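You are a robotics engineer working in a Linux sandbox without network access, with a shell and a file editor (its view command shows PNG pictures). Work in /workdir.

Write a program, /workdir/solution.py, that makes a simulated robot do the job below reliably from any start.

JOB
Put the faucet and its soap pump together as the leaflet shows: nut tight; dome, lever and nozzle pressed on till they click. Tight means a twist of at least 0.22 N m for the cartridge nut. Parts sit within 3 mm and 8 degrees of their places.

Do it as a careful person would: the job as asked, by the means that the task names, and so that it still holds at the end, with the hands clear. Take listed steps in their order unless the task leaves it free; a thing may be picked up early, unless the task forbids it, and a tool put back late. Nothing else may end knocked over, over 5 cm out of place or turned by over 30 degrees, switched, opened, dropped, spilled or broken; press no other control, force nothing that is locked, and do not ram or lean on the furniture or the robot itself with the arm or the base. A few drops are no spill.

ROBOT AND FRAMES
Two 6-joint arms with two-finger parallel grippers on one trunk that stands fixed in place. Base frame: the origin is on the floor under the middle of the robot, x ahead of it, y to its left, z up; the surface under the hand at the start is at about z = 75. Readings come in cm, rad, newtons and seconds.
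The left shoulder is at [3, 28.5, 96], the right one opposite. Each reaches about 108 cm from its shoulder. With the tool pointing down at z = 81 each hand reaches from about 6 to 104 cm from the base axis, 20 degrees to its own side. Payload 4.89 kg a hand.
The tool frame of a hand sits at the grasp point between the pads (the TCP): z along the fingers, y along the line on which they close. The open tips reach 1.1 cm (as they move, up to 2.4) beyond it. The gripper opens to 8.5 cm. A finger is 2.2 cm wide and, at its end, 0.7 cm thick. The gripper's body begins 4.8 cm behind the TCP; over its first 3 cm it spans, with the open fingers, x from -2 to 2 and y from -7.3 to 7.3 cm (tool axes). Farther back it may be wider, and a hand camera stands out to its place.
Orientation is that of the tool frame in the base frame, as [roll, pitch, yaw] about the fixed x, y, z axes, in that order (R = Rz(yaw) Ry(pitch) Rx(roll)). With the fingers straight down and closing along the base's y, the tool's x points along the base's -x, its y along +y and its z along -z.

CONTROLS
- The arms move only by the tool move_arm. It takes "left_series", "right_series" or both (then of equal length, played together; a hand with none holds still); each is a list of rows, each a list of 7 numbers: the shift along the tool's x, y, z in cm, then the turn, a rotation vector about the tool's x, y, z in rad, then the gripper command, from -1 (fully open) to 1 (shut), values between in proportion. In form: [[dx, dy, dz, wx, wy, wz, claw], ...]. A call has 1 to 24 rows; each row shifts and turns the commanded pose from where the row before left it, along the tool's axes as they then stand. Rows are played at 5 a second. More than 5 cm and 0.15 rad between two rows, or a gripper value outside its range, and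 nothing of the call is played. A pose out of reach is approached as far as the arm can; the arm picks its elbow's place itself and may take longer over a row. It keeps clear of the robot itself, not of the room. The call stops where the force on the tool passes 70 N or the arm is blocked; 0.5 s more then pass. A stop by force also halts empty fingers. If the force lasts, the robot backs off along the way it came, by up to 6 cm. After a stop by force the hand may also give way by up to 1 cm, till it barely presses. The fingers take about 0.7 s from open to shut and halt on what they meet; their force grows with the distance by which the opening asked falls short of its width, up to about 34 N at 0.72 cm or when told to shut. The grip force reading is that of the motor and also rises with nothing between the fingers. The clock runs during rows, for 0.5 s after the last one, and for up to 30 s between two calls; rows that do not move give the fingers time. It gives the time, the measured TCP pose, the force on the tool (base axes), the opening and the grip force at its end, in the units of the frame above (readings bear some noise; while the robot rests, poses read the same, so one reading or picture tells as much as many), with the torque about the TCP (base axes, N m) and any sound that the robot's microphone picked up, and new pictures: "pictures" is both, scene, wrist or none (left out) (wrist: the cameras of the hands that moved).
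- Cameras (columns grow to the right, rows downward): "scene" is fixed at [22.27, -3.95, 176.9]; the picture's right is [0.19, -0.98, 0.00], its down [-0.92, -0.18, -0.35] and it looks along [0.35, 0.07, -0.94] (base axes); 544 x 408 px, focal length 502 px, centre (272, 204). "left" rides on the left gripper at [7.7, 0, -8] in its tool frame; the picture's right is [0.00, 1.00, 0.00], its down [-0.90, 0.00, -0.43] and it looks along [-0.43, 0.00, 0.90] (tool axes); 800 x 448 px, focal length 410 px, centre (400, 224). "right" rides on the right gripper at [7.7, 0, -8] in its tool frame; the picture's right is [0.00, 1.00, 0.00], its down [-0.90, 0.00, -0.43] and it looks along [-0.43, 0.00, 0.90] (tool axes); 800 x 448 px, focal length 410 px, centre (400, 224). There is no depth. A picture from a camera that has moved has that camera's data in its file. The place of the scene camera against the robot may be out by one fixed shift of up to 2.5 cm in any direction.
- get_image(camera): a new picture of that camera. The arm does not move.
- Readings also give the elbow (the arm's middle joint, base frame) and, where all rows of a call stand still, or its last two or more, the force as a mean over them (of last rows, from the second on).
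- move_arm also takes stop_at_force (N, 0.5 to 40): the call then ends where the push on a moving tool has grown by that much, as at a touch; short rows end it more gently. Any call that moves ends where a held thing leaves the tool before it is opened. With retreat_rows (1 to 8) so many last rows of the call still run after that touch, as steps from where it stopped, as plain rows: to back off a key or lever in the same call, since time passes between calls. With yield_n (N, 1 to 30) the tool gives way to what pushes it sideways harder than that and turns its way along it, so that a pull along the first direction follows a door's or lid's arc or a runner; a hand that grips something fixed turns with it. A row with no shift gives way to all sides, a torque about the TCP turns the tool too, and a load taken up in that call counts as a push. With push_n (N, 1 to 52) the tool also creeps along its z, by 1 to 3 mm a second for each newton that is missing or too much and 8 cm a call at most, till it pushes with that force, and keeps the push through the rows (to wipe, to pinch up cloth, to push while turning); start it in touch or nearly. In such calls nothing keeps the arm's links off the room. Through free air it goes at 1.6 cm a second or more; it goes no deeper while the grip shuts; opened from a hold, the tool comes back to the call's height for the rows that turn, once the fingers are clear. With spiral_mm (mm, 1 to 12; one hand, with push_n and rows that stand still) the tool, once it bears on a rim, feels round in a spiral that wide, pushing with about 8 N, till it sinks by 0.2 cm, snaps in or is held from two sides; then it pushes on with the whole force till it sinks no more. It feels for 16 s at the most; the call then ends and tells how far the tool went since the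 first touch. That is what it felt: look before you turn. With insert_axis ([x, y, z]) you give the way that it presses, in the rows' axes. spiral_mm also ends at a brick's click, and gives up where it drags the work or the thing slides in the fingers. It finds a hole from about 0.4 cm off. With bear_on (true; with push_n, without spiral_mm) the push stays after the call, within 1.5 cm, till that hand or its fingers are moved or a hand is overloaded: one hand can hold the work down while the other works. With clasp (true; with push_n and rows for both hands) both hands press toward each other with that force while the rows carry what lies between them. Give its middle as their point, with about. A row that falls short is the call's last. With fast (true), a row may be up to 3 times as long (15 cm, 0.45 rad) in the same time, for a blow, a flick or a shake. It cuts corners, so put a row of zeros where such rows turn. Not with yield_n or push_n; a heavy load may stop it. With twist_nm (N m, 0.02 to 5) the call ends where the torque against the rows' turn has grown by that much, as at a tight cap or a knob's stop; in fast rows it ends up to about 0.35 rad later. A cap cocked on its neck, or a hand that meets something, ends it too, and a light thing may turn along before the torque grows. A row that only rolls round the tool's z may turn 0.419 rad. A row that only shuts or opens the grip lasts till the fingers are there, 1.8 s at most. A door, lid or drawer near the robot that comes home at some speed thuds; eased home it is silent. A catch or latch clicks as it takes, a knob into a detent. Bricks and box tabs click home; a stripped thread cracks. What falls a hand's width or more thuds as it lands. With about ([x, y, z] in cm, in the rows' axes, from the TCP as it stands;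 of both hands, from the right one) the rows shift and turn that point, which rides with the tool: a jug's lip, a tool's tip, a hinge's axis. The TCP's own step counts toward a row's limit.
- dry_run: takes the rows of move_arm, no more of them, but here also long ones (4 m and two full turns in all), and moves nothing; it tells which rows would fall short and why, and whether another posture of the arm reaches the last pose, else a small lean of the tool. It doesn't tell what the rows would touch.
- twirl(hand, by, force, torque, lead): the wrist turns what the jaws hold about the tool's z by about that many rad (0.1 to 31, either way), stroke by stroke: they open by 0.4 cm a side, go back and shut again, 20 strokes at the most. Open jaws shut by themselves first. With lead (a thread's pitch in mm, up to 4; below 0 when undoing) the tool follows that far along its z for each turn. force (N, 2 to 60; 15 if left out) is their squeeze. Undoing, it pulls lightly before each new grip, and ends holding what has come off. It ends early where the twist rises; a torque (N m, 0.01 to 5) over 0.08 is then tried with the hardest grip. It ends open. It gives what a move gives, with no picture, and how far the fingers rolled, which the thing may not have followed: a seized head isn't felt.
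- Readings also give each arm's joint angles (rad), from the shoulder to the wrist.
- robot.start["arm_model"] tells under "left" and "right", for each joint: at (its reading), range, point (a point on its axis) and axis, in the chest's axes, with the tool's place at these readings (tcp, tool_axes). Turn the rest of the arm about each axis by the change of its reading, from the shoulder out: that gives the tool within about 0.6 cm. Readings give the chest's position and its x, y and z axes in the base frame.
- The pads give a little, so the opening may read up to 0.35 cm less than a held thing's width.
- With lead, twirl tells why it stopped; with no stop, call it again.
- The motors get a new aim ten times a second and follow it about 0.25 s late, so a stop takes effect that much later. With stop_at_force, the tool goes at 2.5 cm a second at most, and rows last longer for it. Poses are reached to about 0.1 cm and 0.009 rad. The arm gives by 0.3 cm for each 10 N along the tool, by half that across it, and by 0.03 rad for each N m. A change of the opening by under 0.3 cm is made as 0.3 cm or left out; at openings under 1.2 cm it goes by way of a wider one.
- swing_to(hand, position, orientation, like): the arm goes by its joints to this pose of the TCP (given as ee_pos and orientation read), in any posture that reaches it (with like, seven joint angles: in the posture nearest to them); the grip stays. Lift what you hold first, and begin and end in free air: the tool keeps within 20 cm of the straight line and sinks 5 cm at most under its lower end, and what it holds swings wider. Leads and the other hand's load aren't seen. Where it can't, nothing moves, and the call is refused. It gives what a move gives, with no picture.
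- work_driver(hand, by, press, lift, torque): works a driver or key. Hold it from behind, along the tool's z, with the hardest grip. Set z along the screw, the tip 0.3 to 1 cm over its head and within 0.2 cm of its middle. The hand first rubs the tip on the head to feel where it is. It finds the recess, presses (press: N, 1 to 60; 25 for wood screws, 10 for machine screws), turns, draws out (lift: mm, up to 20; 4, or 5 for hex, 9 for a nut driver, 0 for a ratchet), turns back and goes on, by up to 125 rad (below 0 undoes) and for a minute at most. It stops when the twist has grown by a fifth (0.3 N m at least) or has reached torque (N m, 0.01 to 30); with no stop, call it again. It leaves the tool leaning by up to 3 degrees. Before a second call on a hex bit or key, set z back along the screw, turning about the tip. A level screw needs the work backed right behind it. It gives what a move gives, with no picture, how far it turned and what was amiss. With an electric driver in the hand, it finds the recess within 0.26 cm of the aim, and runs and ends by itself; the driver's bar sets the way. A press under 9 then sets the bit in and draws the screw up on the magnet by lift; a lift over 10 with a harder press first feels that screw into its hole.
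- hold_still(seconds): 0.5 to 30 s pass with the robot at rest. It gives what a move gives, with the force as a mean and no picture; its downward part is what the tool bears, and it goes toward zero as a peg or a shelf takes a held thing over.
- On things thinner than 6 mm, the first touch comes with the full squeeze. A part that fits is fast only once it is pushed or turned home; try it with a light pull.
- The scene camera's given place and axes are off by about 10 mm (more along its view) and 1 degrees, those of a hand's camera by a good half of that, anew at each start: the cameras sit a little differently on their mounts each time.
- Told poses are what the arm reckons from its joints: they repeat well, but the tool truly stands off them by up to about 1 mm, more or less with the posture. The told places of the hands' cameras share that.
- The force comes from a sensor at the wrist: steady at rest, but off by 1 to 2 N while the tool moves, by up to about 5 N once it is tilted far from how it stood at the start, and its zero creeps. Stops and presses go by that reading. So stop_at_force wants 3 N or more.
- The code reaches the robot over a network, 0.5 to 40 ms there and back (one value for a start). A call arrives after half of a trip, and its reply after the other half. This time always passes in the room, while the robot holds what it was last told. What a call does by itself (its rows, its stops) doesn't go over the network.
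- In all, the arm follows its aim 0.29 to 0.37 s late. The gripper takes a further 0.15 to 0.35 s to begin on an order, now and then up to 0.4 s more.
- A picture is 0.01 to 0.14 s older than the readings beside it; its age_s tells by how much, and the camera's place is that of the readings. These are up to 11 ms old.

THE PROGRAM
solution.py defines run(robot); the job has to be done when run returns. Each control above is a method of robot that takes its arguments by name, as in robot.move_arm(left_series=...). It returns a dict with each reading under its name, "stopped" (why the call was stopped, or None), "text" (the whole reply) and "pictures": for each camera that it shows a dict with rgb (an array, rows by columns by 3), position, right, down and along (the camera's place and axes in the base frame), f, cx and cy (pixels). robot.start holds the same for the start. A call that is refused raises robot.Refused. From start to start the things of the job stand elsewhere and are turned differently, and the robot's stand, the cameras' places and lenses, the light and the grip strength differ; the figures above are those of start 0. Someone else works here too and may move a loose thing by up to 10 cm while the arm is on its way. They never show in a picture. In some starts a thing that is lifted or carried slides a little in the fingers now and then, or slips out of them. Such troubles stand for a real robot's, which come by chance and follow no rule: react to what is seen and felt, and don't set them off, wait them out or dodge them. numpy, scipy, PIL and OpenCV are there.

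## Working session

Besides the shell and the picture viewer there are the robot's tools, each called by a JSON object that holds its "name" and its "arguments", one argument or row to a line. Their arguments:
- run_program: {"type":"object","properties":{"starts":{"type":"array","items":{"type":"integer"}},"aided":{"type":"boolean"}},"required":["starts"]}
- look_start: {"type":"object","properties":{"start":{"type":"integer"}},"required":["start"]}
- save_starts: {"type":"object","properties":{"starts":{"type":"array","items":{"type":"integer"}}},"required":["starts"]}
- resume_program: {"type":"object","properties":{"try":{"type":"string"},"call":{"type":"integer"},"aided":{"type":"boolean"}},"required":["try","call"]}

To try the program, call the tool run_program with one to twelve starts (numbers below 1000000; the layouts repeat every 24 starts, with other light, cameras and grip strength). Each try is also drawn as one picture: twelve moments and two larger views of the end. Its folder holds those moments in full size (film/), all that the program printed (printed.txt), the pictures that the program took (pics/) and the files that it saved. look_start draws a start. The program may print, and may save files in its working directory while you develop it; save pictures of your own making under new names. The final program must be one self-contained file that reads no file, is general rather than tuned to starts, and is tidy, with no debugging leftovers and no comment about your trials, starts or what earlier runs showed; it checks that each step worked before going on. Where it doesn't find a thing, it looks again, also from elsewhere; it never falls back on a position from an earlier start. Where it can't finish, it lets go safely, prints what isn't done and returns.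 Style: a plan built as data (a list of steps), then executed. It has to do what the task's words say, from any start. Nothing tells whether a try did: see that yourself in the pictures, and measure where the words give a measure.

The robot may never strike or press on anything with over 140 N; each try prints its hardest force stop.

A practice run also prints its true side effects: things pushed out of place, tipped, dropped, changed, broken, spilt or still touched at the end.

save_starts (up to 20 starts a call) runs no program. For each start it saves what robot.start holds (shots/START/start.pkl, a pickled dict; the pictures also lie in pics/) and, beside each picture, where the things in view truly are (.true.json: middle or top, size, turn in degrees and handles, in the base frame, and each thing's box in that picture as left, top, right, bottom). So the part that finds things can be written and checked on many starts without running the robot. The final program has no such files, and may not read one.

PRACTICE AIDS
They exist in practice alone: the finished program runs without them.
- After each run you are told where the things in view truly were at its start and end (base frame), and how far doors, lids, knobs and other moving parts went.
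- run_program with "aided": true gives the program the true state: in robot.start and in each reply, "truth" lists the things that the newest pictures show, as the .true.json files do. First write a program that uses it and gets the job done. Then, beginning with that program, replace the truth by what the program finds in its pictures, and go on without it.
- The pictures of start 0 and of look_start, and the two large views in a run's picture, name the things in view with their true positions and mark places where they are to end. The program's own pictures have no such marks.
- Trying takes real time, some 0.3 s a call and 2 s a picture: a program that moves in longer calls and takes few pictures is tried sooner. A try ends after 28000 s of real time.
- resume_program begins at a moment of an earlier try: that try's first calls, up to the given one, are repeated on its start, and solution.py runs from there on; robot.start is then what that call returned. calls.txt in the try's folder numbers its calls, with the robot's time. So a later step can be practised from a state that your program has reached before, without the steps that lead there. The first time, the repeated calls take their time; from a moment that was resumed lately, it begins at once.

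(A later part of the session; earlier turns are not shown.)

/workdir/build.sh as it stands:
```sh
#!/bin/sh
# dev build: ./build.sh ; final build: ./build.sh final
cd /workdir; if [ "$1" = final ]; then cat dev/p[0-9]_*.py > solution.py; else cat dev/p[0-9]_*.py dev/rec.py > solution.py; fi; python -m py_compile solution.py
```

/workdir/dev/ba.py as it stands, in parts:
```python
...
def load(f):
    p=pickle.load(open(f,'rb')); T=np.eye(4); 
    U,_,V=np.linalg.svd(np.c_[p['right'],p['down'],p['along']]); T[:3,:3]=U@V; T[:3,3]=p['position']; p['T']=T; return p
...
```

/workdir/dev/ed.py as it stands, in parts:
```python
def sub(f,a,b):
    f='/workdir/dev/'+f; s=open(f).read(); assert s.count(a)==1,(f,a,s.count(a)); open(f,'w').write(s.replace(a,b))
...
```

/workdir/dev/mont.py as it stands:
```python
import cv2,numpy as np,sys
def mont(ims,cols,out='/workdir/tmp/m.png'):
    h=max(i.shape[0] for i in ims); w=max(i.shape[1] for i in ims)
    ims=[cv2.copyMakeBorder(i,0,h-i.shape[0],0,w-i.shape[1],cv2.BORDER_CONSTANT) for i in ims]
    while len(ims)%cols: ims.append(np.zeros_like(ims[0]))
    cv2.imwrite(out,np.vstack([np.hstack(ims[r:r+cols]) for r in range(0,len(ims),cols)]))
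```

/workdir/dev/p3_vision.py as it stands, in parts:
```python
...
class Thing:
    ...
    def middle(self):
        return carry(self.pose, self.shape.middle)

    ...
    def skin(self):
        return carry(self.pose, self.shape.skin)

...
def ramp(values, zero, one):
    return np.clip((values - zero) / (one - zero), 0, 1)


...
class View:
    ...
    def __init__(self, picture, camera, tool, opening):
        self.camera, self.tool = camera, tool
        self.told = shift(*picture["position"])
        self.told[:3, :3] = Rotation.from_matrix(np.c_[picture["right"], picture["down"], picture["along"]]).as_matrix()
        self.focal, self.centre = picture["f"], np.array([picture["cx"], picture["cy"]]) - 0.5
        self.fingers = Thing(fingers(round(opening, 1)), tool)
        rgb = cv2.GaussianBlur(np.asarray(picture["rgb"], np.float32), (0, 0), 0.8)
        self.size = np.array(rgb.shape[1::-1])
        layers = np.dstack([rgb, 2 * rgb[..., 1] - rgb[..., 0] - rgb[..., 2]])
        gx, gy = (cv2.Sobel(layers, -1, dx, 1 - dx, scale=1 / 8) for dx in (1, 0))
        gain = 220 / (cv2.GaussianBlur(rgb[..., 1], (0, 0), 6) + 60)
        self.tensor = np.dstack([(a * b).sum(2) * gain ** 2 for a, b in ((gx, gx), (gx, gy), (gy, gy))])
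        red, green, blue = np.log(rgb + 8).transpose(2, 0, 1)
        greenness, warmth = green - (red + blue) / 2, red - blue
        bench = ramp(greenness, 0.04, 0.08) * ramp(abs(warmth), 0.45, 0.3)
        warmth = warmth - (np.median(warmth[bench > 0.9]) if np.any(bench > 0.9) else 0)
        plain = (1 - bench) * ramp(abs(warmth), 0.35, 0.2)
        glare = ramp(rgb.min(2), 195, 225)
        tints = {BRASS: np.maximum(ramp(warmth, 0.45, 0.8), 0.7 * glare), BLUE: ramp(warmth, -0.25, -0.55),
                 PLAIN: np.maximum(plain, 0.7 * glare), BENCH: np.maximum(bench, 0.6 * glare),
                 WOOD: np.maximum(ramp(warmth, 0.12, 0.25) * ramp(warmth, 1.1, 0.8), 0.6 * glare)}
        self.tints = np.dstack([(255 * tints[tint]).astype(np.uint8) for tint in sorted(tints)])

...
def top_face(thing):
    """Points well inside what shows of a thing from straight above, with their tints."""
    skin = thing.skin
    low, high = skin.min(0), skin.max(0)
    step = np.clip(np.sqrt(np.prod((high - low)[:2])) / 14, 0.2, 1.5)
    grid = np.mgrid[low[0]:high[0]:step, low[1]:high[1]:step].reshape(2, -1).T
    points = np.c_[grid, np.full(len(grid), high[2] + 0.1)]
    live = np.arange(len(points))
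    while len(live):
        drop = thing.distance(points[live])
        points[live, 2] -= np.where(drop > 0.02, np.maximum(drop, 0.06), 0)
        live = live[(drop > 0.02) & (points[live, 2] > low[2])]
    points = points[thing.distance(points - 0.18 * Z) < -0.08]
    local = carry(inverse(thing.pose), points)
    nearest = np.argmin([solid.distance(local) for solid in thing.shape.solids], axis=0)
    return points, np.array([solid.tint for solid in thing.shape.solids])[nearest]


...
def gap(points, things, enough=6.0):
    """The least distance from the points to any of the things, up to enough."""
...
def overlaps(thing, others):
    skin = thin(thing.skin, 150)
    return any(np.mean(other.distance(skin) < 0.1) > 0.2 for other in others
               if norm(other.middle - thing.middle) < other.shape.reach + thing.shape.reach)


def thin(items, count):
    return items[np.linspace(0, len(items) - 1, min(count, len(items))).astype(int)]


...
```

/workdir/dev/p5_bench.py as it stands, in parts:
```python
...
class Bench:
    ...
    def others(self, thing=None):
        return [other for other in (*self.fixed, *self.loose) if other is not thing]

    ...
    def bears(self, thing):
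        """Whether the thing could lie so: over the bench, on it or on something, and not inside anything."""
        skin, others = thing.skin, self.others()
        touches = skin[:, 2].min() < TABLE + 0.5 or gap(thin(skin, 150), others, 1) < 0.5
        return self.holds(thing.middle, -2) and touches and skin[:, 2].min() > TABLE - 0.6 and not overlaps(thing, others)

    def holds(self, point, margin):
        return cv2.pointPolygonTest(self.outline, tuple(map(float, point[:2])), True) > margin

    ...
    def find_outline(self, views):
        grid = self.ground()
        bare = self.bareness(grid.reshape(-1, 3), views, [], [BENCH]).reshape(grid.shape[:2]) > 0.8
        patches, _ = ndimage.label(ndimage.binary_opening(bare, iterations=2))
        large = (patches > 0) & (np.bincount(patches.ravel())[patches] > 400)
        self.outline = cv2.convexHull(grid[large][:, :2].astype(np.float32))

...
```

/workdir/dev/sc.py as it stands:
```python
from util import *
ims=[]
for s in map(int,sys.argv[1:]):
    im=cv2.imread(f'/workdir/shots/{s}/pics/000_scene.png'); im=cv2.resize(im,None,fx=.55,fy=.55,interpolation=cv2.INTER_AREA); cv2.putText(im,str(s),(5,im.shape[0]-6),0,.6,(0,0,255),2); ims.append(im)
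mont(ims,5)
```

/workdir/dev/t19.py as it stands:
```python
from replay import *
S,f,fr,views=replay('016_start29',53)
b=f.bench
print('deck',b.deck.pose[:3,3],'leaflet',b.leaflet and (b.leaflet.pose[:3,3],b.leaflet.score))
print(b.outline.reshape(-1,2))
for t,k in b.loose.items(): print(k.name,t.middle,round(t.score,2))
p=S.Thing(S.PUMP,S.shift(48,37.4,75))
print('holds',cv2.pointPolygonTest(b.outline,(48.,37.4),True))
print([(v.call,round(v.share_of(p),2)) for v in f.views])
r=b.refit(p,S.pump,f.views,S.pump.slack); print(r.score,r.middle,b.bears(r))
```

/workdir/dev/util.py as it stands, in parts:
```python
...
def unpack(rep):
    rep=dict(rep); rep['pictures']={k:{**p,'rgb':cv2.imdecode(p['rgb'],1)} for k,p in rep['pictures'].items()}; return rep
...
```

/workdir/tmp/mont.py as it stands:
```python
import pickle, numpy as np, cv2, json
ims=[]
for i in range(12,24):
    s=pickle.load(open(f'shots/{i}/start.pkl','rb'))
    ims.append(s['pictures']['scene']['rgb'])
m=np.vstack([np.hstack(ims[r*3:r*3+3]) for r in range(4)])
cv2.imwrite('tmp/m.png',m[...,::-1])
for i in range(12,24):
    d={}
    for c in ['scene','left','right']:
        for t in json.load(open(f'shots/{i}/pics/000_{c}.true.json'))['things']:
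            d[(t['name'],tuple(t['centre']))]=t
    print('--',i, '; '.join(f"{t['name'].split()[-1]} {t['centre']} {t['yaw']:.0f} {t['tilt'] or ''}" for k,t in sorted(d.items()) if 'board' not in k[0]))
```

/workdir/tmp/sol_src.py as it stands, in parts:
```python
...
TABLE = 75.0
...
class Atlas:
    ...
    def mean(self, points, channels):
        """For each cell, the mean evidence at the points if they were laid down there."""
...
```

View /workdir/tmp/m.png

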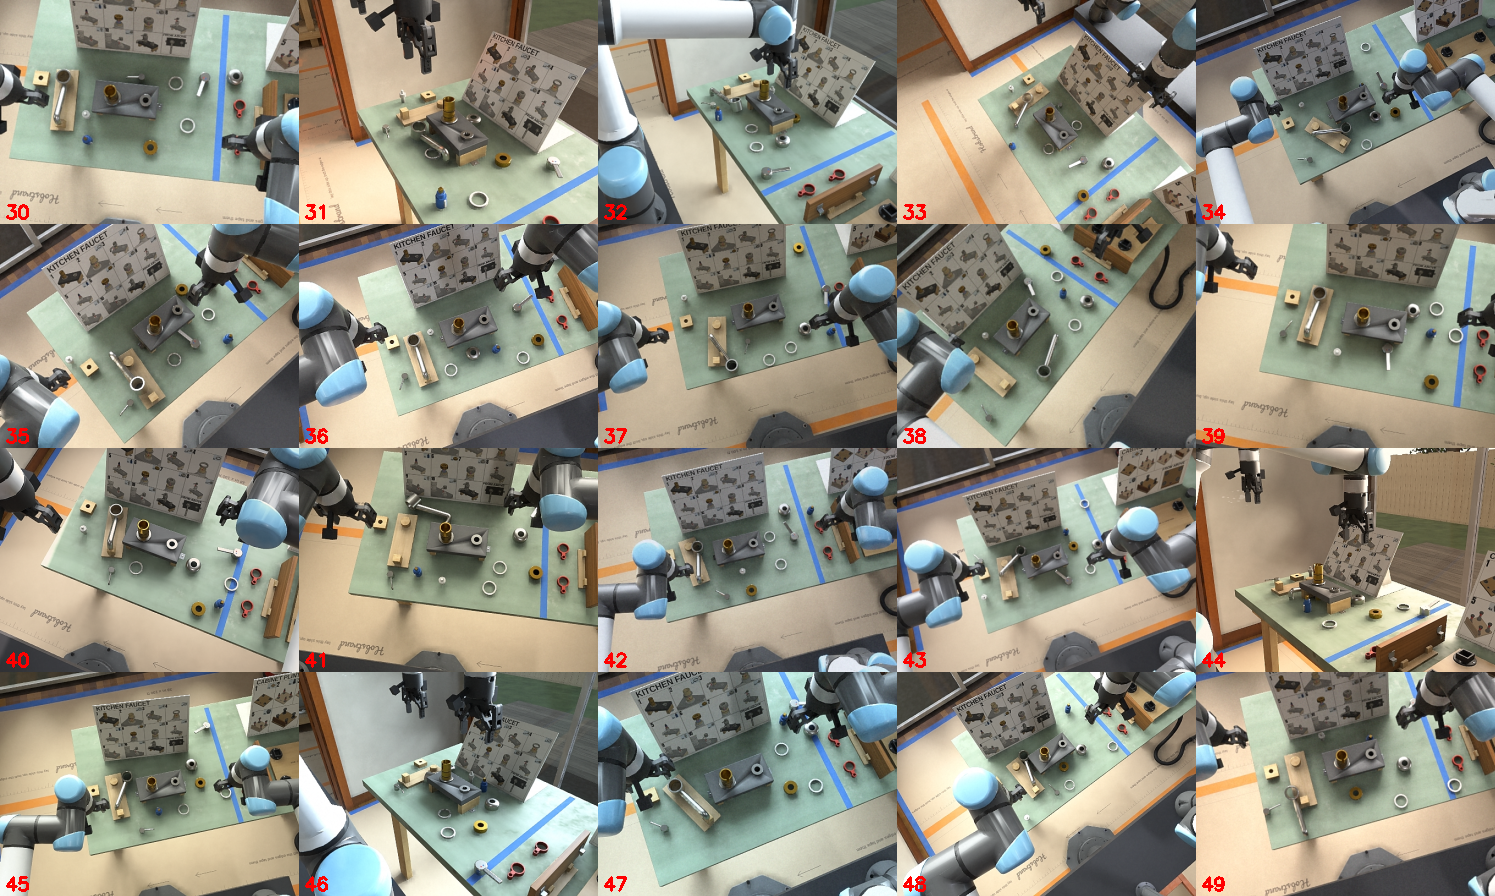

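{"name": "save_starts", "arguments": {
  "starts": [50,51,52,53,54,55,56,57,58,59,60,61,62,63,64,65,66,67,68,69]
}}

```text
shots/50: start.pkl, pics/000_scene.true.json, pics/000_right.true.json, pics/000_left.true.json
shots/51: start.pkl, pics/000_scene.true.json, pics/000_right.true.json, pics/000_left.true.json
shots/52: start.pkl, pics/000_scene.true.json, pics/000_right.true.json, pics/000_left.true.json
shots/53: start.pkl, pics/000_scene.true.json, pics/000_right.true.json, pics/000_left.true.json
shots/54: start.pkl, pics/000_scene.true.json, pics/000_right.true.json, pics/000_left.true.json
shots/55: start.pkl, pics/000_scene.true.json, pics/000_right.true.json, pics/000_left.true.json
shots/56: start.pkl, pics/000_scene.true.json, pics/000_right.true.json, pics/000_left.true.json
shots/57: start.pkl, pics/000_scene.true.json, pics/000_right.true.json, pics/000_left.true.json
shots/58: start.pkl, pics/000_scene.true.json, pics/000_right.true.json, pics/000_left.true.json
shots/59: start.pkl, pics/000_scene.true.json, pics/000_right.true.json, pics/000_left.true.json
shots/60: start.pkl, pics/000_scene.true.json, pics/000_right.true.json, pics/000_left.true.json
shots/61: start.pkl, pics/000_scene.true.json, pics/000_right.true.json, pics/000_left.true.json
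shots/62: start.pkl, pics/000_scene.true.json, pics/000_right.true.json, pics/000_left.true.json
shots/63: start.pkl, pics/000_scene.true.json, pics/000_right.true.json, pics/000_left.true.json
shots/64: start.pkl, pics/000_scene.true.json, pics/000_right.true.json, pics/000_left.true.json
shots/65: start.pkl, pics/000_scene.true.json, pics/000_right.true.json, pics/000_left.true.json
shots/66: start.pkl, pics/000_scene.true.json, pics/000_right.true.json, pics/000_left.true.json
shots/67: start.pkl, pics/000_scene.true.json, pics/000_right.true.json, pics/000_left.true.json
shots/68: start.pkl, pics/000_scene.true.json, pics/000_right.true.json, pics/000_left.true.json
shots/69: start.pkl, pics/000_scene.true.json, pics/000_right.true.json, pics/000_left.true.json
```

{"name": "save_starts", "arguments": {
  "starts": [70,71,72,73,74,75,76,77,78,79,80,81,82,83,84,85,86,87,88,89]
}}

```text
shots/70: start.pkl, pics/000_scene.true.json, pics/000_right.true.json, pics/000_left.true.json
shots/71: start.pkl, pics/000_scene.true.json, pics/000_right.true.json, pics/000_left.true.json
shots/72: start.pkl, pics/000_scene.true.json, pics/000_right.true.json, pics/000_left.true.json
shots/73: start.pkl, pics/000_scene.true.json, pics/000_right.true.json, pics/000_left.true.json
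shots/74: start.pkl, pics/000_scene.true.json, pics/000_right.true.json, pics/000_left.true.json
shots/75: start.pkl, pics/000_scene.true.json, pics/000_right.true.json, pics/000_left.true.json
shots/76: start.pkl, pics/000_scene.true.json, pics/000_right.true.json, pics/000_left.true.json
shots/77: start.pkl, pics/000_scene.true.json, pics/000_right.true.json, pics/000_left.true.json
shots/78: start.pkl, pics/000_scene.true.json, pics/000_right.true.json, pics/000_left.true.json
shots/79: start.pkl, pics/000_scene.true.json, pics/000_right.true.json, pics/000_left.true.json
shots/80: start.pkl, pics/000_scene.true.json, pics/000_right.true.json, pics/000_left.true.json
shots/81: start.pkl, pics/000_scene.true.json, pics/000_right.true.json, pics/000_left.true.json
shots/82: start.pkl, pics/000_scene.true.json, pics/000_right.true.json, pics/000_left.true.json
shots/83: start.pkl, pics/000_scene.true.json, pics/000_right.true.json, pics/000_left.true.json
shots/84: start.pkl, pics/000_scene.true.json, pics/000_right.true.json, pics/000_left.true.json
shots/85: start.pkl, pics/000_scene.true.json, pics/000_right.true.json, pics/000_left.true.json
shots/86: start.pkl, pics/000_scene.true.json, pics/000_right.true.json, pics/000_left.true.json
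shots/87: start.pkl, pics/000_scene.true.json, pics/000_right.true.json, pics/000_left.true.json
shots/88: start.pkl, pics/000_scene.true.json, pics/000_right.true.json, pics/000_left.true.json
shots/89: start.pkl, pics/000_scene.true.json, pics/000_right.true.json, pics/000_left.true.json
```

{"name": "save_starts", "arguments": {
  "starts": [90,91,92,93,94,95,96,97,98,99,100,101,102,103,104,105,106,107,108,109]
}}

```text
shots/90: start.pkl, pics/000_scene.true.json, pics/000_right.true.json, pics/000_left.true.json
shots/91: start.pkl, pics/000_scene.true.json, pics/000_right.true.json, pics/000_left.true.json
shots/92: start.pkl, pics/000_scene.true.json, pics/000_right.true.json, pics/000_left.true.json
shots/93: start.pkl, pics/000_scene.true.json, pics/000_right.true.json, pics/000_left.true.json
shots/94: start.pkl, pics/000_scene.true.json, pics/000_right.true.json, pics/000_left.true.json
shots/95: start.pkl, pics/000_scene.true.json, pics/000_right.true.json, pics/000_left.true.json
shots/96: start.pkl, pics/000_scene.true.json, pics/000_right.true.json, pics/000_left.true.json
shots/97: start.pkl, pics/000_scene.true.json, pics/000_right.true.json, pics/000_left.true.json
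shots/98: start.pkl, pics/000_scene.true.json, pics/000_right.true.json, pics/000_left.true.json
shots/99: start.pkl, pics/000_scene.true.json, pics/000_right.true.json, pics/000_left.true.json
shots/100: start.pkl, pics/000_scene.true.json, pics/000_right.true.json, pics/000_left.true.json
shots/101: start.pkl, pics/000_scene.true.json, pics/000_right.true.json, pics/000_left.true.json
shots/102: start.pkl, pics/000_scene.true.json, pics/000_right.true.json, pics/000_left.true.json
shots/103: start.pkl, pics/000_scene.true.json, pics/000_right.true.json, pics/000_left.true.json
shots/104: start.pkl, pics/000_scene.true.json, pics/000_right.true.json, pics/000_left.true.json
shots/105: start.pkl, pics/000_scene.true.json, pics/000_right.true.json, pics/000_left.true.json
shots/106: start.pkl, pics/000_scene.true.json, pics/000_right.true.json, pics/000_left.true.json
shots/107: start.pkl, pics/000_scene.true.json, pics/000_right.true.json, pics/000_left.true.json
shots/108: start.pkl, pics/000_scene.true.json, pics/000_right.true.json, pics/000_left.true.json
shots/109: start.pkl, pics/000_scene.true.json, pics/000_right.true.json, pics/000_left.true.json
```

```bash
cd /workdir/dev; head -c 700 ../shots/44/pics/000_scene.true.json; echo; cat > t20.py <<'E'
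from util import *
import os
out=[]
for d in sorted(os.listdir('/workdir/shots'),key=int):
    st=pickle.load(open(f'/workdir/shots/{d}/start.pkl','rb'))
    tr=json.load(open(f'/workdir/shots/{d}/pics/000_scene.true.json'))
    tr=tr if isinstance(tr,list) else next(v for v in tr.values() if isinstance(v,list))
    p=st['pictures']['scene']; im=p['rgb']; lit=[]
    for t in tr:
        if any(k in t['name'] for k in('ring','spout','cartridge','pump','dome','lever')) and 'block' not in t['name'] and 'rest' not in t['name']:
            c=np.array(t.get('centre',t.get('middle'))); a=np.linspace(0,6.28,24)
            P=np.c_[c[0]+4*np.cos(a),c[1]+4*np.sin(a),np.full(24,75.)]-p['position']
            u=P@p['right']/(P@p['along'])*p['f']+p['cx']; v=P@p['down']/(P@p['along'])*p['f']+p['cy']
            ok=(u>0)&(v>0)&(u<im.shape[1]-1)&(v<im.shape[0]-1)
            if ok.any():
                f=(im[v[ok].astype(int),u[ok].astype(int),1]>235).mean()
                if f>0.3: lit.append(t['name'].split()[-1])
    if lit: print(d,lit)
E
python t20.py
```

```text
{"time_s": 0.0, "things": [{"name": "bearing ring", "centre": [87.3, -25.0, 75.4], "size": [5.0, 5.0, 0.8], "yaw": -159.0, "tilt": 0, "foot_top_z": [75.0, 75.8], "box": [365, 283, 390, 296]}, {"name": "bearing ring", "centre": [56.4, -17.7, 75.4], "size": [5.0, 5.0, 0.8], "yaw": -69.0, "tilt": 0, "foot_top_z": [75.0, 75.8], "box": [229, 313, 256, 329]}, {"name": "swivel spout", "centre": [65.4, 11.6, 77.9], "size": [5.0, 19.7, 8.4], "yaw": -81.0, "tilt": 15, "foot_top_z": [71.3, 84.4], "box": [168, 236, 232, 277]}, {"name": "faucet cartridge", "centre": [56.3, -3.4, 78.2], "size": [3.0, 3.3, 6.5], "yaw": -78.0, "tilt": 0, "foot_top_z": [75.0, 81.5], "box": [195, 268, 210, 300]}, {"name": "so
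19 ['ring']
20 ['ring', 'pump', 'lever', 'nozzle']
44 ['ring', 'lever']
48 ['cartridge']
60 ['ring', 'spout', 'pump']
63 ['ring', 'spout', 'nut', 'nozzle']
73 ['nozzle']
83 ['pump', 'cover']
91 ['ring']
95 ['spout', 'pump']
106 ['ring']
108 ['spout', 'nozzle']
109 ['ring', 'nut']
```

```bash
cd /workdir/dev; python sc.py 20 44 48 60 63 73 83 91 95 106 108 109 19
```

```text
(no output)
```

View /workdir/tmp/m.png

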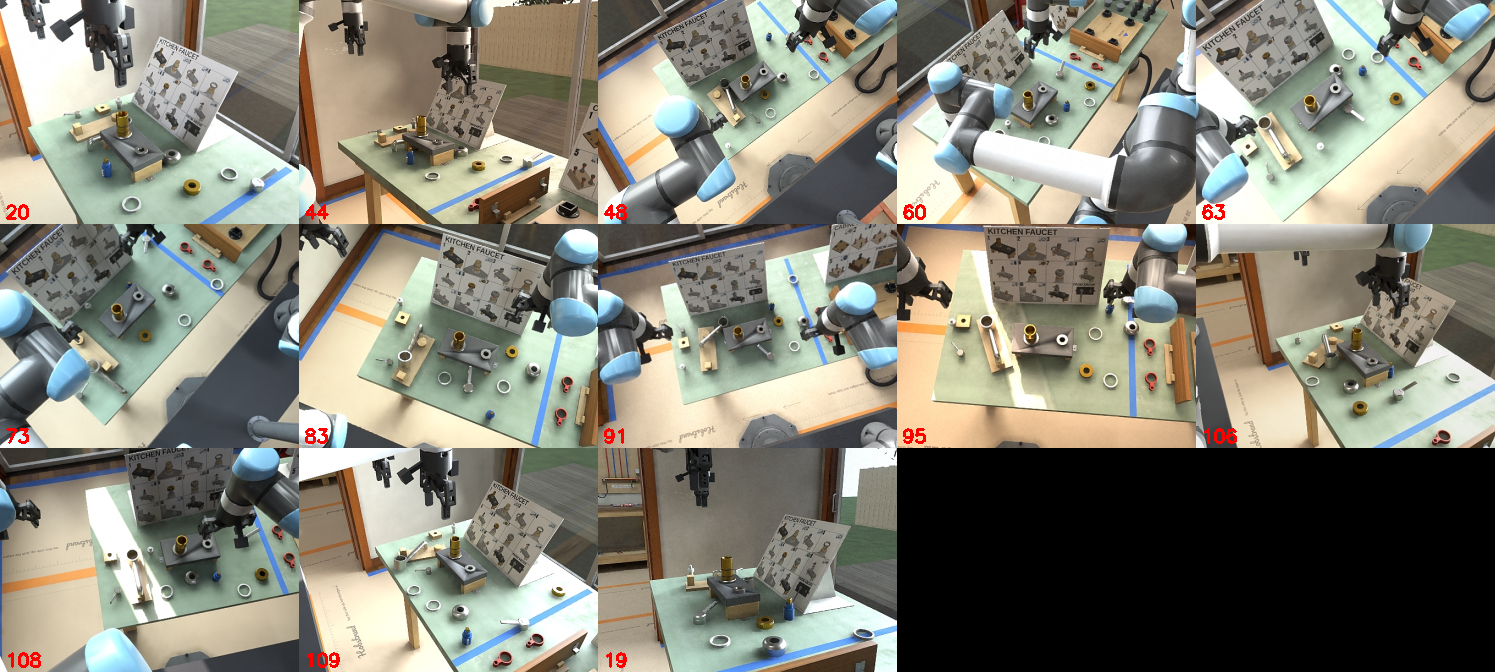

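```bash
cd /workdir/dev; cat > t21.py <<'E'
from util import *
log=pickle.load(open('/workdir/runs/016_start29/log.pkl','rb'))
ims=[]
for c,(u,v) in ((32,(130,155)),(34,(378,148)),(26,(38,200))):
    im=unpack(log[c][2])['pictures'][log[c][1]['camera']]['rgb'][::-1,::-1]
    cr=im[max(v-40,0):v+40,max(u-38,0):u+42]
    ims.append(cv2.resize(cr[...,::-1],None,fx=5,fy=5,interpolation=cv2.INTER_CUBIC))
    print(im[v,u-22:u+22:3].T)
mont(ims,3)
E
python t21.py
```

```text
[[225 233 233 232 233 234 233 233 233 233 232 233 232 233 232]
 [230 238 238 238 238 239 237 238 238 239 238 239 238 238 237]
 [228 241 242 243 243 243 243 243 243 243 244 244 242 243 240]]
[[234 232 235 141 153 140 247 244 245 244 245 245 242 241 242]
 [245 244 248 143 153 141 252 250 250 250 250 251 250 250 251]
 [221 219 222 137 149 137 255 255 255 255 255 255 240 234 237]]
[[ 77  89 244 251 159 138 138 180 248 248 248 248 249 248 247]
 [ 53  60 239 255 161 137 136 181 254 253 254 254 255 254 254]
 [ 32  35 238 255 156 128 126 177 255 255 255 255 255 255 254]]
```

View /workdir/tmp/m.png

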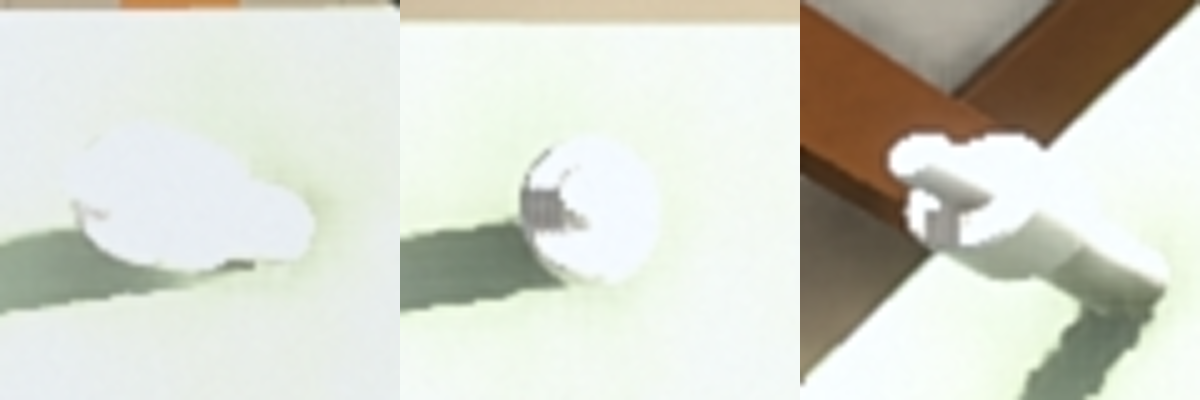

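```bash
cd /workdir/dev; cat ed.py; python - <<'E'
from ed import *
sub('p3_vision.py',"""        gain = 220 / (cv2.GaussianBlur(rgb[..., 1], (0, 0), 6) + 60)
""","""        light = cv2.GaussianBlur(rgb[..., 1], (0, 0), 6)
        gain = 220 / (light + 60) * (1 + 2.5 * ramp(light, 205, 235))   # edges fade in shade and in glare
""")
sub('p5_bench.py',"""        skin, others = thing.skin, self.others()
        touches = skin[:, 2].min() < TABLE + 0.5 or gap(thin(skin, 150), others, 1) < 0.5
        return self.holds(thing.middle, -2) and touches and skin[:, 2].min() > TABLE - 0.6 and not overlaps(thing, others)
""","""        skin = thing.skin
        bottom, underside = skin[:, 2].min(), thin(skin[skin[:, 2] < thing.middle[2] + 0.1], 150)
        touches = bottom < TABLE + 0.5 or gap(underside, [self.deck, *self.fitted, *self.loose], 1) < 0.5
        return self.holds(thing.middle, -8) and touches and bottom > TABLE - 0.6 and not overlaps(thing, self.others())
""")
sub('p5_bench.py',"self.outline = cv2.convexHull(grid[large][:, :2].astype(np.float32))","self.outline = cv2.boxPoints(cv2.minAreaRect(grid[large][:, :2].astype(np.float32)))")
E
python t19.py
```

```text
def sub(f,a,b):
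    f='/workdir/dev/'+f; s=open(f).read(); assert s.count(a)==1,(f,a,s.count(a)); open(f,'w').write(s.replace(a,b))
def between(f,start,end,b):
    """replaces from the start marker up to (not including) the end marker"""
    f='/workdir/dev/'+f; s=open(f).read(); assert s.count(start)==1,(f,start,s.count(start)); i=s.index(start); j=len(s) if end is None else s.index(end,i+1); open(f,'w').write(s[:i]+b+s[j:])
diverged at 49 get_image move_arm
deck [61.6   8.53 82.  ] leaflet (array([79.96,  7.49, 75.  ]), np.float64(0.5192142757446956))
[[ 37.49 -47.49]
 [ 97.49 -47.49]
 [ 97.49  42.01]
 [ 37.49  42.01]]
spout rest [61.02 25.54 77.46] 0.77
pump block [67.04 35.57 76.04] 0.56
spout [73.19 10.77 77.69] 0.63
cartridge nut [ 86.93 -32.17  75.91] 0.67
cartridge [52.22  5.49 78.3 ] 0.6
bearing ring [50.72 -3.82 75.46] 0.8
bearing ring [42.35 11.94 75.37] 0.69
dome [ 52.01 -19.2   76.28] 0.63
lever [ 65.26 -19.21  76.89] 0.56
soap pump [48.   37.4  77.97] 0.49
nozzle [49.07 16.11 76.23] 0.51
holds 4.606807708740234
[(3, np.float64(0.0)), (5, np.float64(0.0)), (7, np.float64(1.0)), (9, np.float64(0.48)), (12, np.float64(0.0)), (14, np.float64(0.0)), (16, np.float64(0.0)), (18, np.float64(0.0)), (22, np.float64(0.0)), (24, np.float64(0.0)), (26, np.float64(1.0)), (28, np.float64(0.0)), (30, np.float64(0.0)), (32, np.float64(1.0)), (34, np.float64(1.0)), (37, np.float64(0.0)), (39, np.float64(0.0)), (42, np.float64(0.0)), (44, np.float64(0.45))]
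0.4914552523584383 [48.   37.4  77.97] False
```

```bash
cd /workdir; ./build.sh
```

```text
(no output)
```

{"name": "run_program", "arguments": {
  "starts": [29,95,108,30,32,34,35,37,38,39]
}}

```text
start 29: the program ran to its end; ended at 795 s after 282 calls; force stops 0; side effects: none; picture: runs/021_start29/film.png
truly, at the start (base frame, cm): bearing ring middle [50.7, -3.9, 75.4], turned -140.0 degrees; bearing ring middle [42.3, 11.9, 75.4], turned 104.0 degrees; swivel spout middle [73.1, 10.9, 77.9], turned -174.0 degrees; faucet cartridge middle [52.2, 5.4, 78.2], turned 1.0 degrees; soap pump middle [48.0, 37.4, 77.9], turned -179.0 degrees; cartridge nut middle [86.9, -32.2, 75.9], turned 74.0 degrees; dome cover middle [52.0, -19.3, 76.3], turned 168.0 degrees; faucet lever middle [65.2, -19.3, 76.9], turned -86.0 degrees; pump nozzle middle [49.0, 16.1, 76.2], turned 169.0 degrees; pump block middle [67.0, 35.5, 76.0], turned -90.0 degrees; spout rest middle [61.0, 25.5, 77.5], turned -90.0 degrees; kick board clip middle [50.8, -35.5, 75.7], turned -90.0 degrees; oak kick board middle [58.0, -44.9, 80.4], turned -180.0 degrees; kick board clip middle [63.8, -35.5, 75.7], turned -90.0 degrees
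truly, at the end (base frame, cm): bearing ring middle [61.5, 8.5, 88.7], turned -140.0 degrees; bearing ring middle [61.5, 8.5, 83.2], turned 105.0 degrees; swivel spout middle [54.1, 8.5, 87.6], turned -90.0 degrees; soap pump middle [61.5, -2.5, 83.1], turned -178.0 degrees; dome cover middle [61.5, 8.5, 90.4], turned -161.0 degrees; faucet lever middle [58.4, 8.5, 94.0], turned -90.0 degrees; pump nozzle middle [59.2, -2.6, 85.8], turned -88.0 degrees; oak kick board middle [58.0, -44.9, 80.4], turned -180.0 degrees; board rest middle [58.0, -44.2, 76.3], turned 180.0 degrees; kick board clip middle [50.8, -35.5, 75.7], turned -90.0 degrees; kick board clip middle [63.8, -35.5, 75.7], turned -90.0 degrees; pump block middle [67.0, 35.5, 76.0], turned -90.0 degrees; cabinet floor panel middle [58.0, -65.5, 76.9], turned -90.0 degrees; spout rest middle [61.0, 25.5, 77.5], turned -90.0 degrees
The faucet and its soap pump are assembled.

start 95: the program ran to its end; ended at 708 s after 250 calls; force stops 0; side effects: none; picture: runs/021_start95/film.png
truly, at the start (base frame, cm): bearing ring middle [62.7, -30.2, 75.4], turned -105.0 degrees; bearing ring middle [45.1, -36.0, 75.4], turned -180.0 degrees; swivel spout middle [55.7, 7.6, 80.4], turned -66.0 degrees; faucet cartridge middle [72.8, -35.1, 78.2], turned -143.0 degrees; soap pump middle [61.7, 23.8, 77.9], turned -152.0 degrees; cartridge nut middle [47.8, -27.1, 75.9], turned 37.0 degrees; dome cover middle [65.7, -43.7, 76.3], turned 92.0 degrees; faucet lever middle [76.3, -44.8, 76.9], turned -24.0 degrees; pump nozzle middle [52.3, 20.9, 76.2], turned 136.0 degrees; kick board clip middle [58.8, -50.5, 75.7], turned -90.0 degrees; oak kick board middle [53.0, -59.9, 80.4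], turned -180.0 degrees; kick board clip middle [45.8, -50.5, 75.7], turned -90.0 degrees; pump block middle [63.4, 20.4, 76.0], turned -87.0 degrees; spout rest middle [56.0, 7.7, 77.5], turned -66.0 degrees; faucet leaflet middle [83.5, -9.7, 88.3], turned -87.0 degrees; board rest middle [53.0, -59.2, 76.3], turned -180.0 degrees
truly, at the end (base frame, cm): bearing ring middle [56.5, -6.5, 88.7], turned -74.0 degrees; bearing ring middle [56.5, -6.4, 83.2], turned -150.0 degrees; swivel spout middle [49.1, -6.5, 87.6], turned -90.0 degrees; soap pump middle [56.5, -17.5, 83.1], turned -158.0 degrees; dome cover middle [56.5, -6.5, 90.4], turned 122.0 degrees; faucet lever middle [53.4, -6.5, 94.0], turned -90.0 degrees; pump nozzle middle [54.3, -17.5, 85.8], turned -89.0 degrees; oak kick board middle [53.0, -59.9, 80.4], turned -180.0 degrees; kick board clip middle [45.8, -50.5, 75.7], turned -90.0 degrees; kick board clip middle [58.8, -50.5, 75.7], turned -90.0 degrees; board rest middle [53.0, -59.2, 76.3], turned -180.0 degrees; pump block middle [63.4, 20.4, 76.0], turned -87.0 degrees
The faucet and its soap pump are assembled.

start 108: the program ran to its end; ended at 706 s after 245 calls; force stops 0; side effects: none; picture: runs/021_start108/film.png
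truly, at the start (base frame, cm): bearing ring middle [43.0, 11.4, 75.4], turned -64.0 degrees; bearing ring middle [37.6, -18.3, 75.4], turned -161.0 degrees; swivel spout middle [51.3, 21.5, 80.4], turned -89.0 degrees; faucet cartridge middle [44.7, -9.0, 78.2], turned 66.0 degrees; soap pump middle [60.0, 14.2, 77.9], turned 111.0 degrees; cartridge nut middle [42.4, -27.0, 75.9], turned 55.0 degrees; dome cover middle [46.3, 0.6, 76.3], turned -74.0 degrees; faucet lever middle [59.3, -27.4, 76.9], turned 18.0 degrees; pump nozzle middle [45.0, 31.1, 76.2], turned -127.0 degrees; pump block middle [62.0, 30.5, 76.0], turned -90.0 degrees; spout rest middle [51.7, 21.6, 77.5], turned -89.0 degrees; faucet leaflet middle [84.1, -3.2, 88.3], turned -87.0 degrees
truly, at the end (base frame, cm): bearing ring middle [56.6, 3.5, 88.7], turned -64.0 degrees; bearing ring middle [56.5, 3.5, 83.2], turned -151.0 degrees; swivel spout middle [49.1, 3.6, 87.7], turned -91.0 degrees; soap pump middle [56.5, -7.4, 83.1], turned 166.0 degrees; dome cover middle [56.5, 3.5, 90.4], turned -74.0 degrees; faucet lever middle [53.3, 3.6, 94.0], turned -91.0 degrees; pump nozzle middle [54.2, -7.4, 85.8], turned -91.0 degrees; oak kick board middle [53.0, -49.9, 80.4], turned -180.0 degrees; board rest middle [53.0, -49.2, 76.3], turned 180.0 degrees; kick board clip middle [45.8, -40.5, 75.7], turned -90.0 degrees; kick board clip middle [58.8, -40.5, 75.7], turned -90.0 degrees; pump block middle [62.0, 30.5, 76.0], turned -90.0 degrees; spout rest middle [51.7, 21.6, 77.5], turned -89.0 degrees; cabinet floor panel middle [53.0, -70.5, 76.9], turned -90.0 degrees
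The faucet and its soap pump are assembled.

start 30: the program ran to its end; ended at 695 s after 256 calls; force stops 0; side effects: none; picture: runs/021_start30/film.png
truly, at the start (base frame, cm): bearing ring middle [65.9, -22.8, 75.4], turned 99.0 degrees; bearing ring middle [80.7, -17.3, 75.4], turned 159.0 degrees; swivel spout middle [70.0, 21.1, 80.4], turned -86.0 degrees; faucet cartridge middle [56.8, 10.6, 78.2], turned -34.0 degrees; soap pump middle [65.3, 12.2, 77.9], turned 142.0 degrees; cartridge nut middle [56.8, -10.7, 75.9], turned 0.0 degrees; dome cover middle [85.1, -38.3, 76.3], turned -117.0 degrees; faucet lever middle [80.6, -26.5, 76.9], turned -105.0 degrees; pump nozzle middle [81.0, -2.7, 76.2], turned -173.0 degrees; spout rest middle [70.3, 21.1, 77.5], turned -86.0 degrees; kick board clip middle [60.8, -40.5, 75.7], turned -90.0 degrees; oak kick board middle [68.0, -49.8, 80.4], turned -180.0 degrees; pump block middle [77.0, 30.5, 76.0], turned -90.0 degrees; kick board clip middle [73.8, -40.5, 75.7], turned -90.0 degrees; board rest middle [68.0, -49.2, 76.3], turned -180.0 degrees
truly, at the end (base frame, cm): bearing ring middle [71.5, 3.5, 83.2], turned 120.0 degrees; bearing ring middle [71.5, 3.5, 88.7], turned -173.0 degrees; swivel spout middle [64.1, 3.5, 87.6], turned -90.0 degrees; soap pump middle [71.5, -7.5, 83.1], turned -161.0 degrees; dome cover middle [71.5, 3.5, 90.4], turned -90.0 degrees; faucet lever middle [68.4, 3.6, 94.0], turned -91.0 degrees; pump nozzle middle [69.2, -7.5, 85.8], turned -90.0 degrees; oak kick board middle [68.0, -49.8, 80.4], turned -180.0 degrees; kick board clip middle [60.8, -40.5, 75.7], turned -90.0 degrees; board rest middle [68.0, -49.2, 76.3], turned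 -180.0 degrees; kick board clip middle [73.8, -40.5, 75.7], turned -90.0 degrees
The faucet and its soap pump are assembled.

start 32: the program ran to its end; ended at 709 s after 262 calls; force stops 0; side effects: none; picture: runs/021_start32/film.png
truly, at the start (base frame, cm): bearing ring middle [52.2, -29.6, 75.4], turned -142.0 degrees; bearing ring middle [55.8, -19.5, 75.4], turned -141.0 degrees; swivel spout middle [54.2, 2.7, 77.9], turned -162.0 degrees; faucet cartridge middle [46.9, -7.0, 78.2], turned -33.0 degrees; soap pump middle [75.7, -3.9, 77.9], turned 20.0 degrees; cartridge nut middle [74.7, -22.9, 75.9], turned 67.0 degrees; dome cover middle [62.3, -32.3, 76.3], turned 56.0 degrees; faucet lever middle [51.0, -44.6, 76.9], turned 61.0 degrees; pump nozzle middle [46.7, 3.5, 76.2], turned -136.0 degrees; spout rest middle [66.8, 6.7, 77.5], turned -92.0 degrees; kick board clip middle [55.9, -55.5, 75.7], turned -90.0 degrees; pump block middle [72.0, 15.5, 76.0], turned -90.0 degrees; kick board clip middle [68.9, -55.5, 75.7], turned -90.0 degrees; oak kick board middle [63.0, -64.9, 80.4], turned -180.0 degrees; board rest middle [63.0, -64.2, 76.3], turned -180.0 degrees
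truly, at the end (base frame, cm): bearing ring middle [66.5, -11.5, 83.2], turned -111.0 degrees; bearing ring middle [66.5, -11.5, 88.7], turned -132.0 degrees; swivel spout middle [59.1, -11.2, 87.6], turned -92.0 degrees; soap pump middle [66.5, -22.4, 83.1], turned 45.0 degrees; cartridge nut middle [66.5, -11.5, 90.1], turned 49.0 degrees; dome cover middle [66.5, -11.5, 90.4], turned 55.0 degrees; faucet lever middle [63.4, -11.5, 94.0], turned -90.0 degrees; pump nozzle middle [64.2, -22.5, 85.8], turned -89.0 degrees; kick board clip middle [55.9, -55.5, 75.7], turned -90.0 degrees; oak kick board middle [63.0, -64.9, 80.4], turned -180.0 degrees; kick board clip middle [68.9, -55.5, 75.7], turned -90.0 degrees; board rest middle [63.0, -64.2, 76.3], turned -180.0 degrees
The faucet and its soap pump are assembled.

start 34: the program ran to its end; ended at 776 s after 273 calls; force stops 0; side effects: none; picture: runs/021_start34/film.png
truly, at the start (base frame, cm): bearing ring middle [46.0, -9.1, 75.4], turned -55.0 degrees; bearing ring middle [94.0, -33.2, 75.4], turned 48.0 degrees; swivel spout middle [58.7, 3.6, 78.3], turned 165.0 degrees; faucet cartridge middle [73.3, -20.3, 78.2], turned 87.0 degrees; soap pump middle [76.9, 11.0, 77.9], turned -51.0 degrees; cartridge nut middle [54.3, -29.2, 75.9], turned -68.0 degrees; dome cover middle [56.5, -19.1, 76.3], turned 93.0 degrees; faucet lever middle [72.0, -30.6, 76.9], turned 90.0 degrees; pump nozzle middle [52.1, 20.2, 76.2], turned 150.0 degrees; pump block middle [72.0, 20.5, 76.0], turned -90.0 degrees; spout rest middle [58.4, 5.6, 77.5], turned -58.0 degrees; kick board clip middle [55.8, -50.5, 75.7], turned -90.0 degrees
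truly, at the end (base frame, cm): bearing ring middle [66.5, -6.5, 83.2], turned -54.0 degrees; bearing ring middle [66.5, -6.5, 88.7], turned 79.0 degrees; swivel spout middle [59.1, -6.6, 87.6], turned -89.0 degrees; soap pump middle [66.5, -17.5, 83.1], turned -34.0 degrees; dome cover middle [66.5, -6.5, 90.4], turned 95.0 degrees; faucet lever middle [63.4, -6.5, 94.0], turned -90.0 degrees; pump nozzle middle [64.2, -17.6, 85.8], turned -88.0 degrees; oak kick board middle [63.0, -59.9, 80.4], turned -180.0 degrees; kick board clip middle [55.8, -50.5, 75.7], turned -90.0 degrees; board rest middle [63.0, -59.2, 76.3], turned 180.0 degrees; kick board clip middle [68.8, -50.5, 75.7], turned -90.0 degrees
The faucet and its soap pump are assembled.

start 35: the program ran to its end; ended at 707 s after 257 calls; force stops 0; side effects: none; picture: runs/021_start35/film.png
truly, at the start (base frame, cm): bearing ring middle [44.2, 4.3, 75.4], turned -88.0 degrees; bearing ring middle [49.3, -18.0, 75.4], turned 45.0 degrees; swivel spout middle [52.0, 21.1, 78.6], turned 91.0 degrees; faucet cartridge middle [36.8, -16.2, 78.2], turned -58.0 degrees; soap pump middle [68.3, 34.4, 77.9], turned 40.0 degrees; cartridge nut middle [64.0, -17.1, 75.9], turned 115.0 degrees; dome cover middle [59.6, -26.9, 76.3], turned -148.0 degrees; faucet lever middle [46.6, -4.8, 76.9], turned 104.0 degrees; pump nozzle middle [41.8, 29.1, 76.2], turned -168.0 degrees; pump block middle [62.0, 30.5, 76.0], turned -90.0 degrees; spout rest middle [47.2, 18.7, 77.5], turned -95.0 degrees
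truly, at the end (base frame, cm): bearing ring middle [56.5, 3.5, 83.2], turned -90.0 degrees; bearing ring middle [56.5, 3.5, 88.7], turned 75.0 degrees; swivel spout middle [49.1, 3.5, 87.6], turned -90.0 degrees; soap pump middle [56.5, -7.5, 83.1], turned 32.0 degrees; dome cover middle [56.5, 3.5, 90.4], turned -119.0 degrees; faucet lever middle [53.4, 3.6, 94.0], turned -92.0 degrees; pump nozzle middle [54.2, -7.6, 85.8], turned -89.0 degrees; oak kick board middle [53.0, -49.9, 80.4], turned -180.0 degrees; board rest middle [53.0, -49.2, 76.3], turned 180.0 degrees; kick board clip middle [45.8, -40.5, 75.7], turned -90.0 degrees; kick board clip middle [58.8, -40.5, 75.7], turned -90.0 degrees; pump block middle [62.0, 30.5, 76.0], turned -90.0 degrees; cabinet floor panel middle [53.0, -70.5, 76.9], turned -90.0 degrees; spout rest middle [47.2, 18.7, 77.5], turned -95.0 degrees
The faucet and its soap pump are assembled.

start 37: the program ran to its end; ended at 789 s after 289 calls; force stops 0; side effects: none; picture: runs/021_start37/film.png
truly, at the start (base frame, cm): bearing ring middle [51.1, -0.3, 75.4], turned -73.0 degrees; bearing ring middle [53.8, -10.9, 75.4], turned -71.0 degrees; swivel spout middle [59.3, 18.3, 78.3], turned 111.0 degrees; faucet cartridge middle [55.6, -29.7, 78.2], turned -24.0 degrees; soap pump middle [86.9, 28.7, 77.9], turned -70.0 degrees; cartridge nut middle [98.5, -28.5, 75.9], turned -43.0 degrees; dome cover middle [59.9, -19.1, 76.3], turned -171.0 degrees; faucet lever middle [72.2, -32.7, 76.9], turned -112.0 degrees; pump nozzle middle [59.0, 7.6, 76.2], turned -119.0 degrees; pump block middle [77.0, 30.5, 76.0], turned -90.0 degrees; spout rest middle [64.9, 19.4, 77.5], turned -103.0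 degrees; kick board clip middle [60.8, -40.5, 75.7], turned -90.0 degrees
truly, at the end (base frame, cm): bearing ring middle [71.6, 3.5, 88.7], turned -44.0 degrees; bearing ring middle [71.5, 3.5, 83.2], turned -40.0 degrees; swivel spout middle [64.1, 3.5, 87.6], turned -90.0 degrees; soap pump middle [71.5, -7.5, 83.1], turned -80.0 degrees; dome cover middle [71.5, 3.5, 90.4], turned -165.0 degrees; faucet lever middle [68.4, 3.6, 94.0], turned -91.0 degrees; pump nozzle middle [69.2, -7.5, 85.8], turned -89.0 degrees; oak kick board middle [68.0, -49.9, 80.4], turned -180.0 degrees; kick board clip middle [60.8, -40.5, 75.7], turned -90.0 degrees; board rest middle [68.0, -49.2, 76.3], turned 180.0 degrees; kick board clip middle [73.8, -40.5, 75.7], turned -90.0 degrees
The faucet and its soap pump are assembled.

start 38: the program ran to its end; ended at 820 s after 296 calls; force stops 0; side effects: none; picture: runs/021_start38/film.png
truly, at the start (base frame, cm): bearing ring middle [51.7, -10.8, 75.4], turned -7.0 degrees; bearing ring middle [71.6, -24.2, 75.4], turned 165.0 degrees; swivel spout middle [51.2, 6.1, 77.9], turned 21.0 degrees; faucet cartridge middle [64.0, -18.5, 78.2], turned 55.0 degrees; soap pump middle [75.7, 16.0, 77.9], turned 47.0 degrees; cartridge nut middle [83.8, -31.2, 75.9], turned -33.0 degrees; dome cover middle [54.0, -22.2, 76.3], turned 147.0 degrees; faucet lever middle [76.5, -12.1, 76.9], turned -121.0 degrees; pump nozzle middle [56.1, 37.5, 76.2], turned 73.0 degrees; pump block middle [72.0, 35.5, 76.0], turned -90.0 degrees; spout rest middle [66.0, 25.5, 77.5], turned -90.0 degrees; kick board clip middle [55.8, -35.5, 75.7], turned -90.0 degrees; oak kick board middle [63.0, -44.9, 80.4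], turned -180.0 degrees
truly, at the end (base frame, cm): bearing ring middle [66.6, 8.5, 83.2], turned -6.0 degrees; bearing ring middle [66.5, 8.5, 88.7], turned -166.0 degrees; swivel spout middle [59.1, 8.4, 87.6], turned -89.0 degrees; soap pump middle [66.5, -2.5, 83.1], turned 46.0 degrees; dome cover middle [66.5, 8.5, 90.4], turned 179.0 degrees; faucet lever middle [63.4, 8.5, 94.0], turned -90.0 degrees; pump nozzle middle [64.2, -2.4, 85.8], turned -91.0 degrees; oak kick board middle [63.0, -44.9, 80.4], turned -180.0 degrees; kick board clip middle [55.8, -35.5, 75.7], turned -90.0 degrees; board rest middle [63.0, -44.2, 76.3], turned 180.0 degrees; kick board clip middle [68.8, -35.5, 75.7], turned -90.0 degrees; cabinet floor panel middle [63.0, -65.5, 76.9], turned -90.0 degrees; pump block middle [72.0, 35.5, 76.0], turned -90.0 degrees; spout rest middle [66.0, 25.5, 77.5], turned -90.0 degrees
The faucet and its soap pump are assembled.

start 39: the program ran to its end; ended at 646 s after 239 calls; force stops 0; side effects: none; picture: runs/021_start39/film.png
truly, at the start (base frame, cm): bearing ring middle [68.1, -30.9, 75.4], turned -69.0 degrees; bearing ring middle [77.0, -22.8, 75.4], turned 50.0 degrees; swivel spout middle [66.6, 20.9, 80.4], turned -95.0 degrees; faucet cartridge middle [67.0, -21.8, 78.2], turned -40.0 degrees; soap pump middle [54.2, 10.2, 77.9], turned -143.0 degrees; cartridge nut middle [50.0, -24.0, 75.9], turned -64.0 degrees; dome cover middle [74.2, -14.0, 76.3], turned -17.0 degrees; faucet lever middle [55.8, -7.6, 76.9], turned -82.0 degrees; pump nozzle middle [59.9, 30.0, 76.2], turned 69.0 degrees; pump block middle [72.0, 30.5, 76.0], turned -90.0 degrees; kick board clip middle [68.8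, -40.5, 75.7], turned -90.0 degrees; oak kick board middle [63.0, -49.9, 80.4], turned -180.0 degrees; kick board clip middle [55.8, -40.5, 75.7], turned -90.0 degrees; spout rest middle [66.9, 20.8, 77.5], turned -95.0 degrees; board rest middle [63.0, -49.2, 76.3], turned 180.0 degrees
truly, at the end (base frame, cm): bearing ring middle [66.5, 3.5, 83.2], turned -36.0 degrees; bearing ring middle [66.5, 3.4, 88.7], turned 78.0 degrees; swivel spout middle [59.1, 3.6, 87.6], turned -91.0 degrees; soap pump middle [66.4, -7.5, 83.1], turned -60.0 degrees; dome cover middle [66.5, 3.5, 90.4], turned -14.0 degrees; faucet lever middle [63.3, 3.5, 94.0], turned -90.0 degrees; pump nozzle middle [64.1, -7.4, 85.8], turned -93.0 degrees; oak kick board middle [63.0, -49.9, 80.4], turned -180.0 degrees; kick board clip middle [55.8, -40.5, 75.7], turned -90.0 degrees; board rest middle [63.0, -49.2, 76.3], turned 180.0 degrees; kick board clip middle [68.8, -40.5, 75.7], turned -90.0 degrees; pump block middle [72.0, 30.5, 76.0], turned -90.0 degrees; cabinet floor panel middle [63.0, -70.5, 76.9], turned -90.0 degrees
The faucet and its soap pump are assembled.
```

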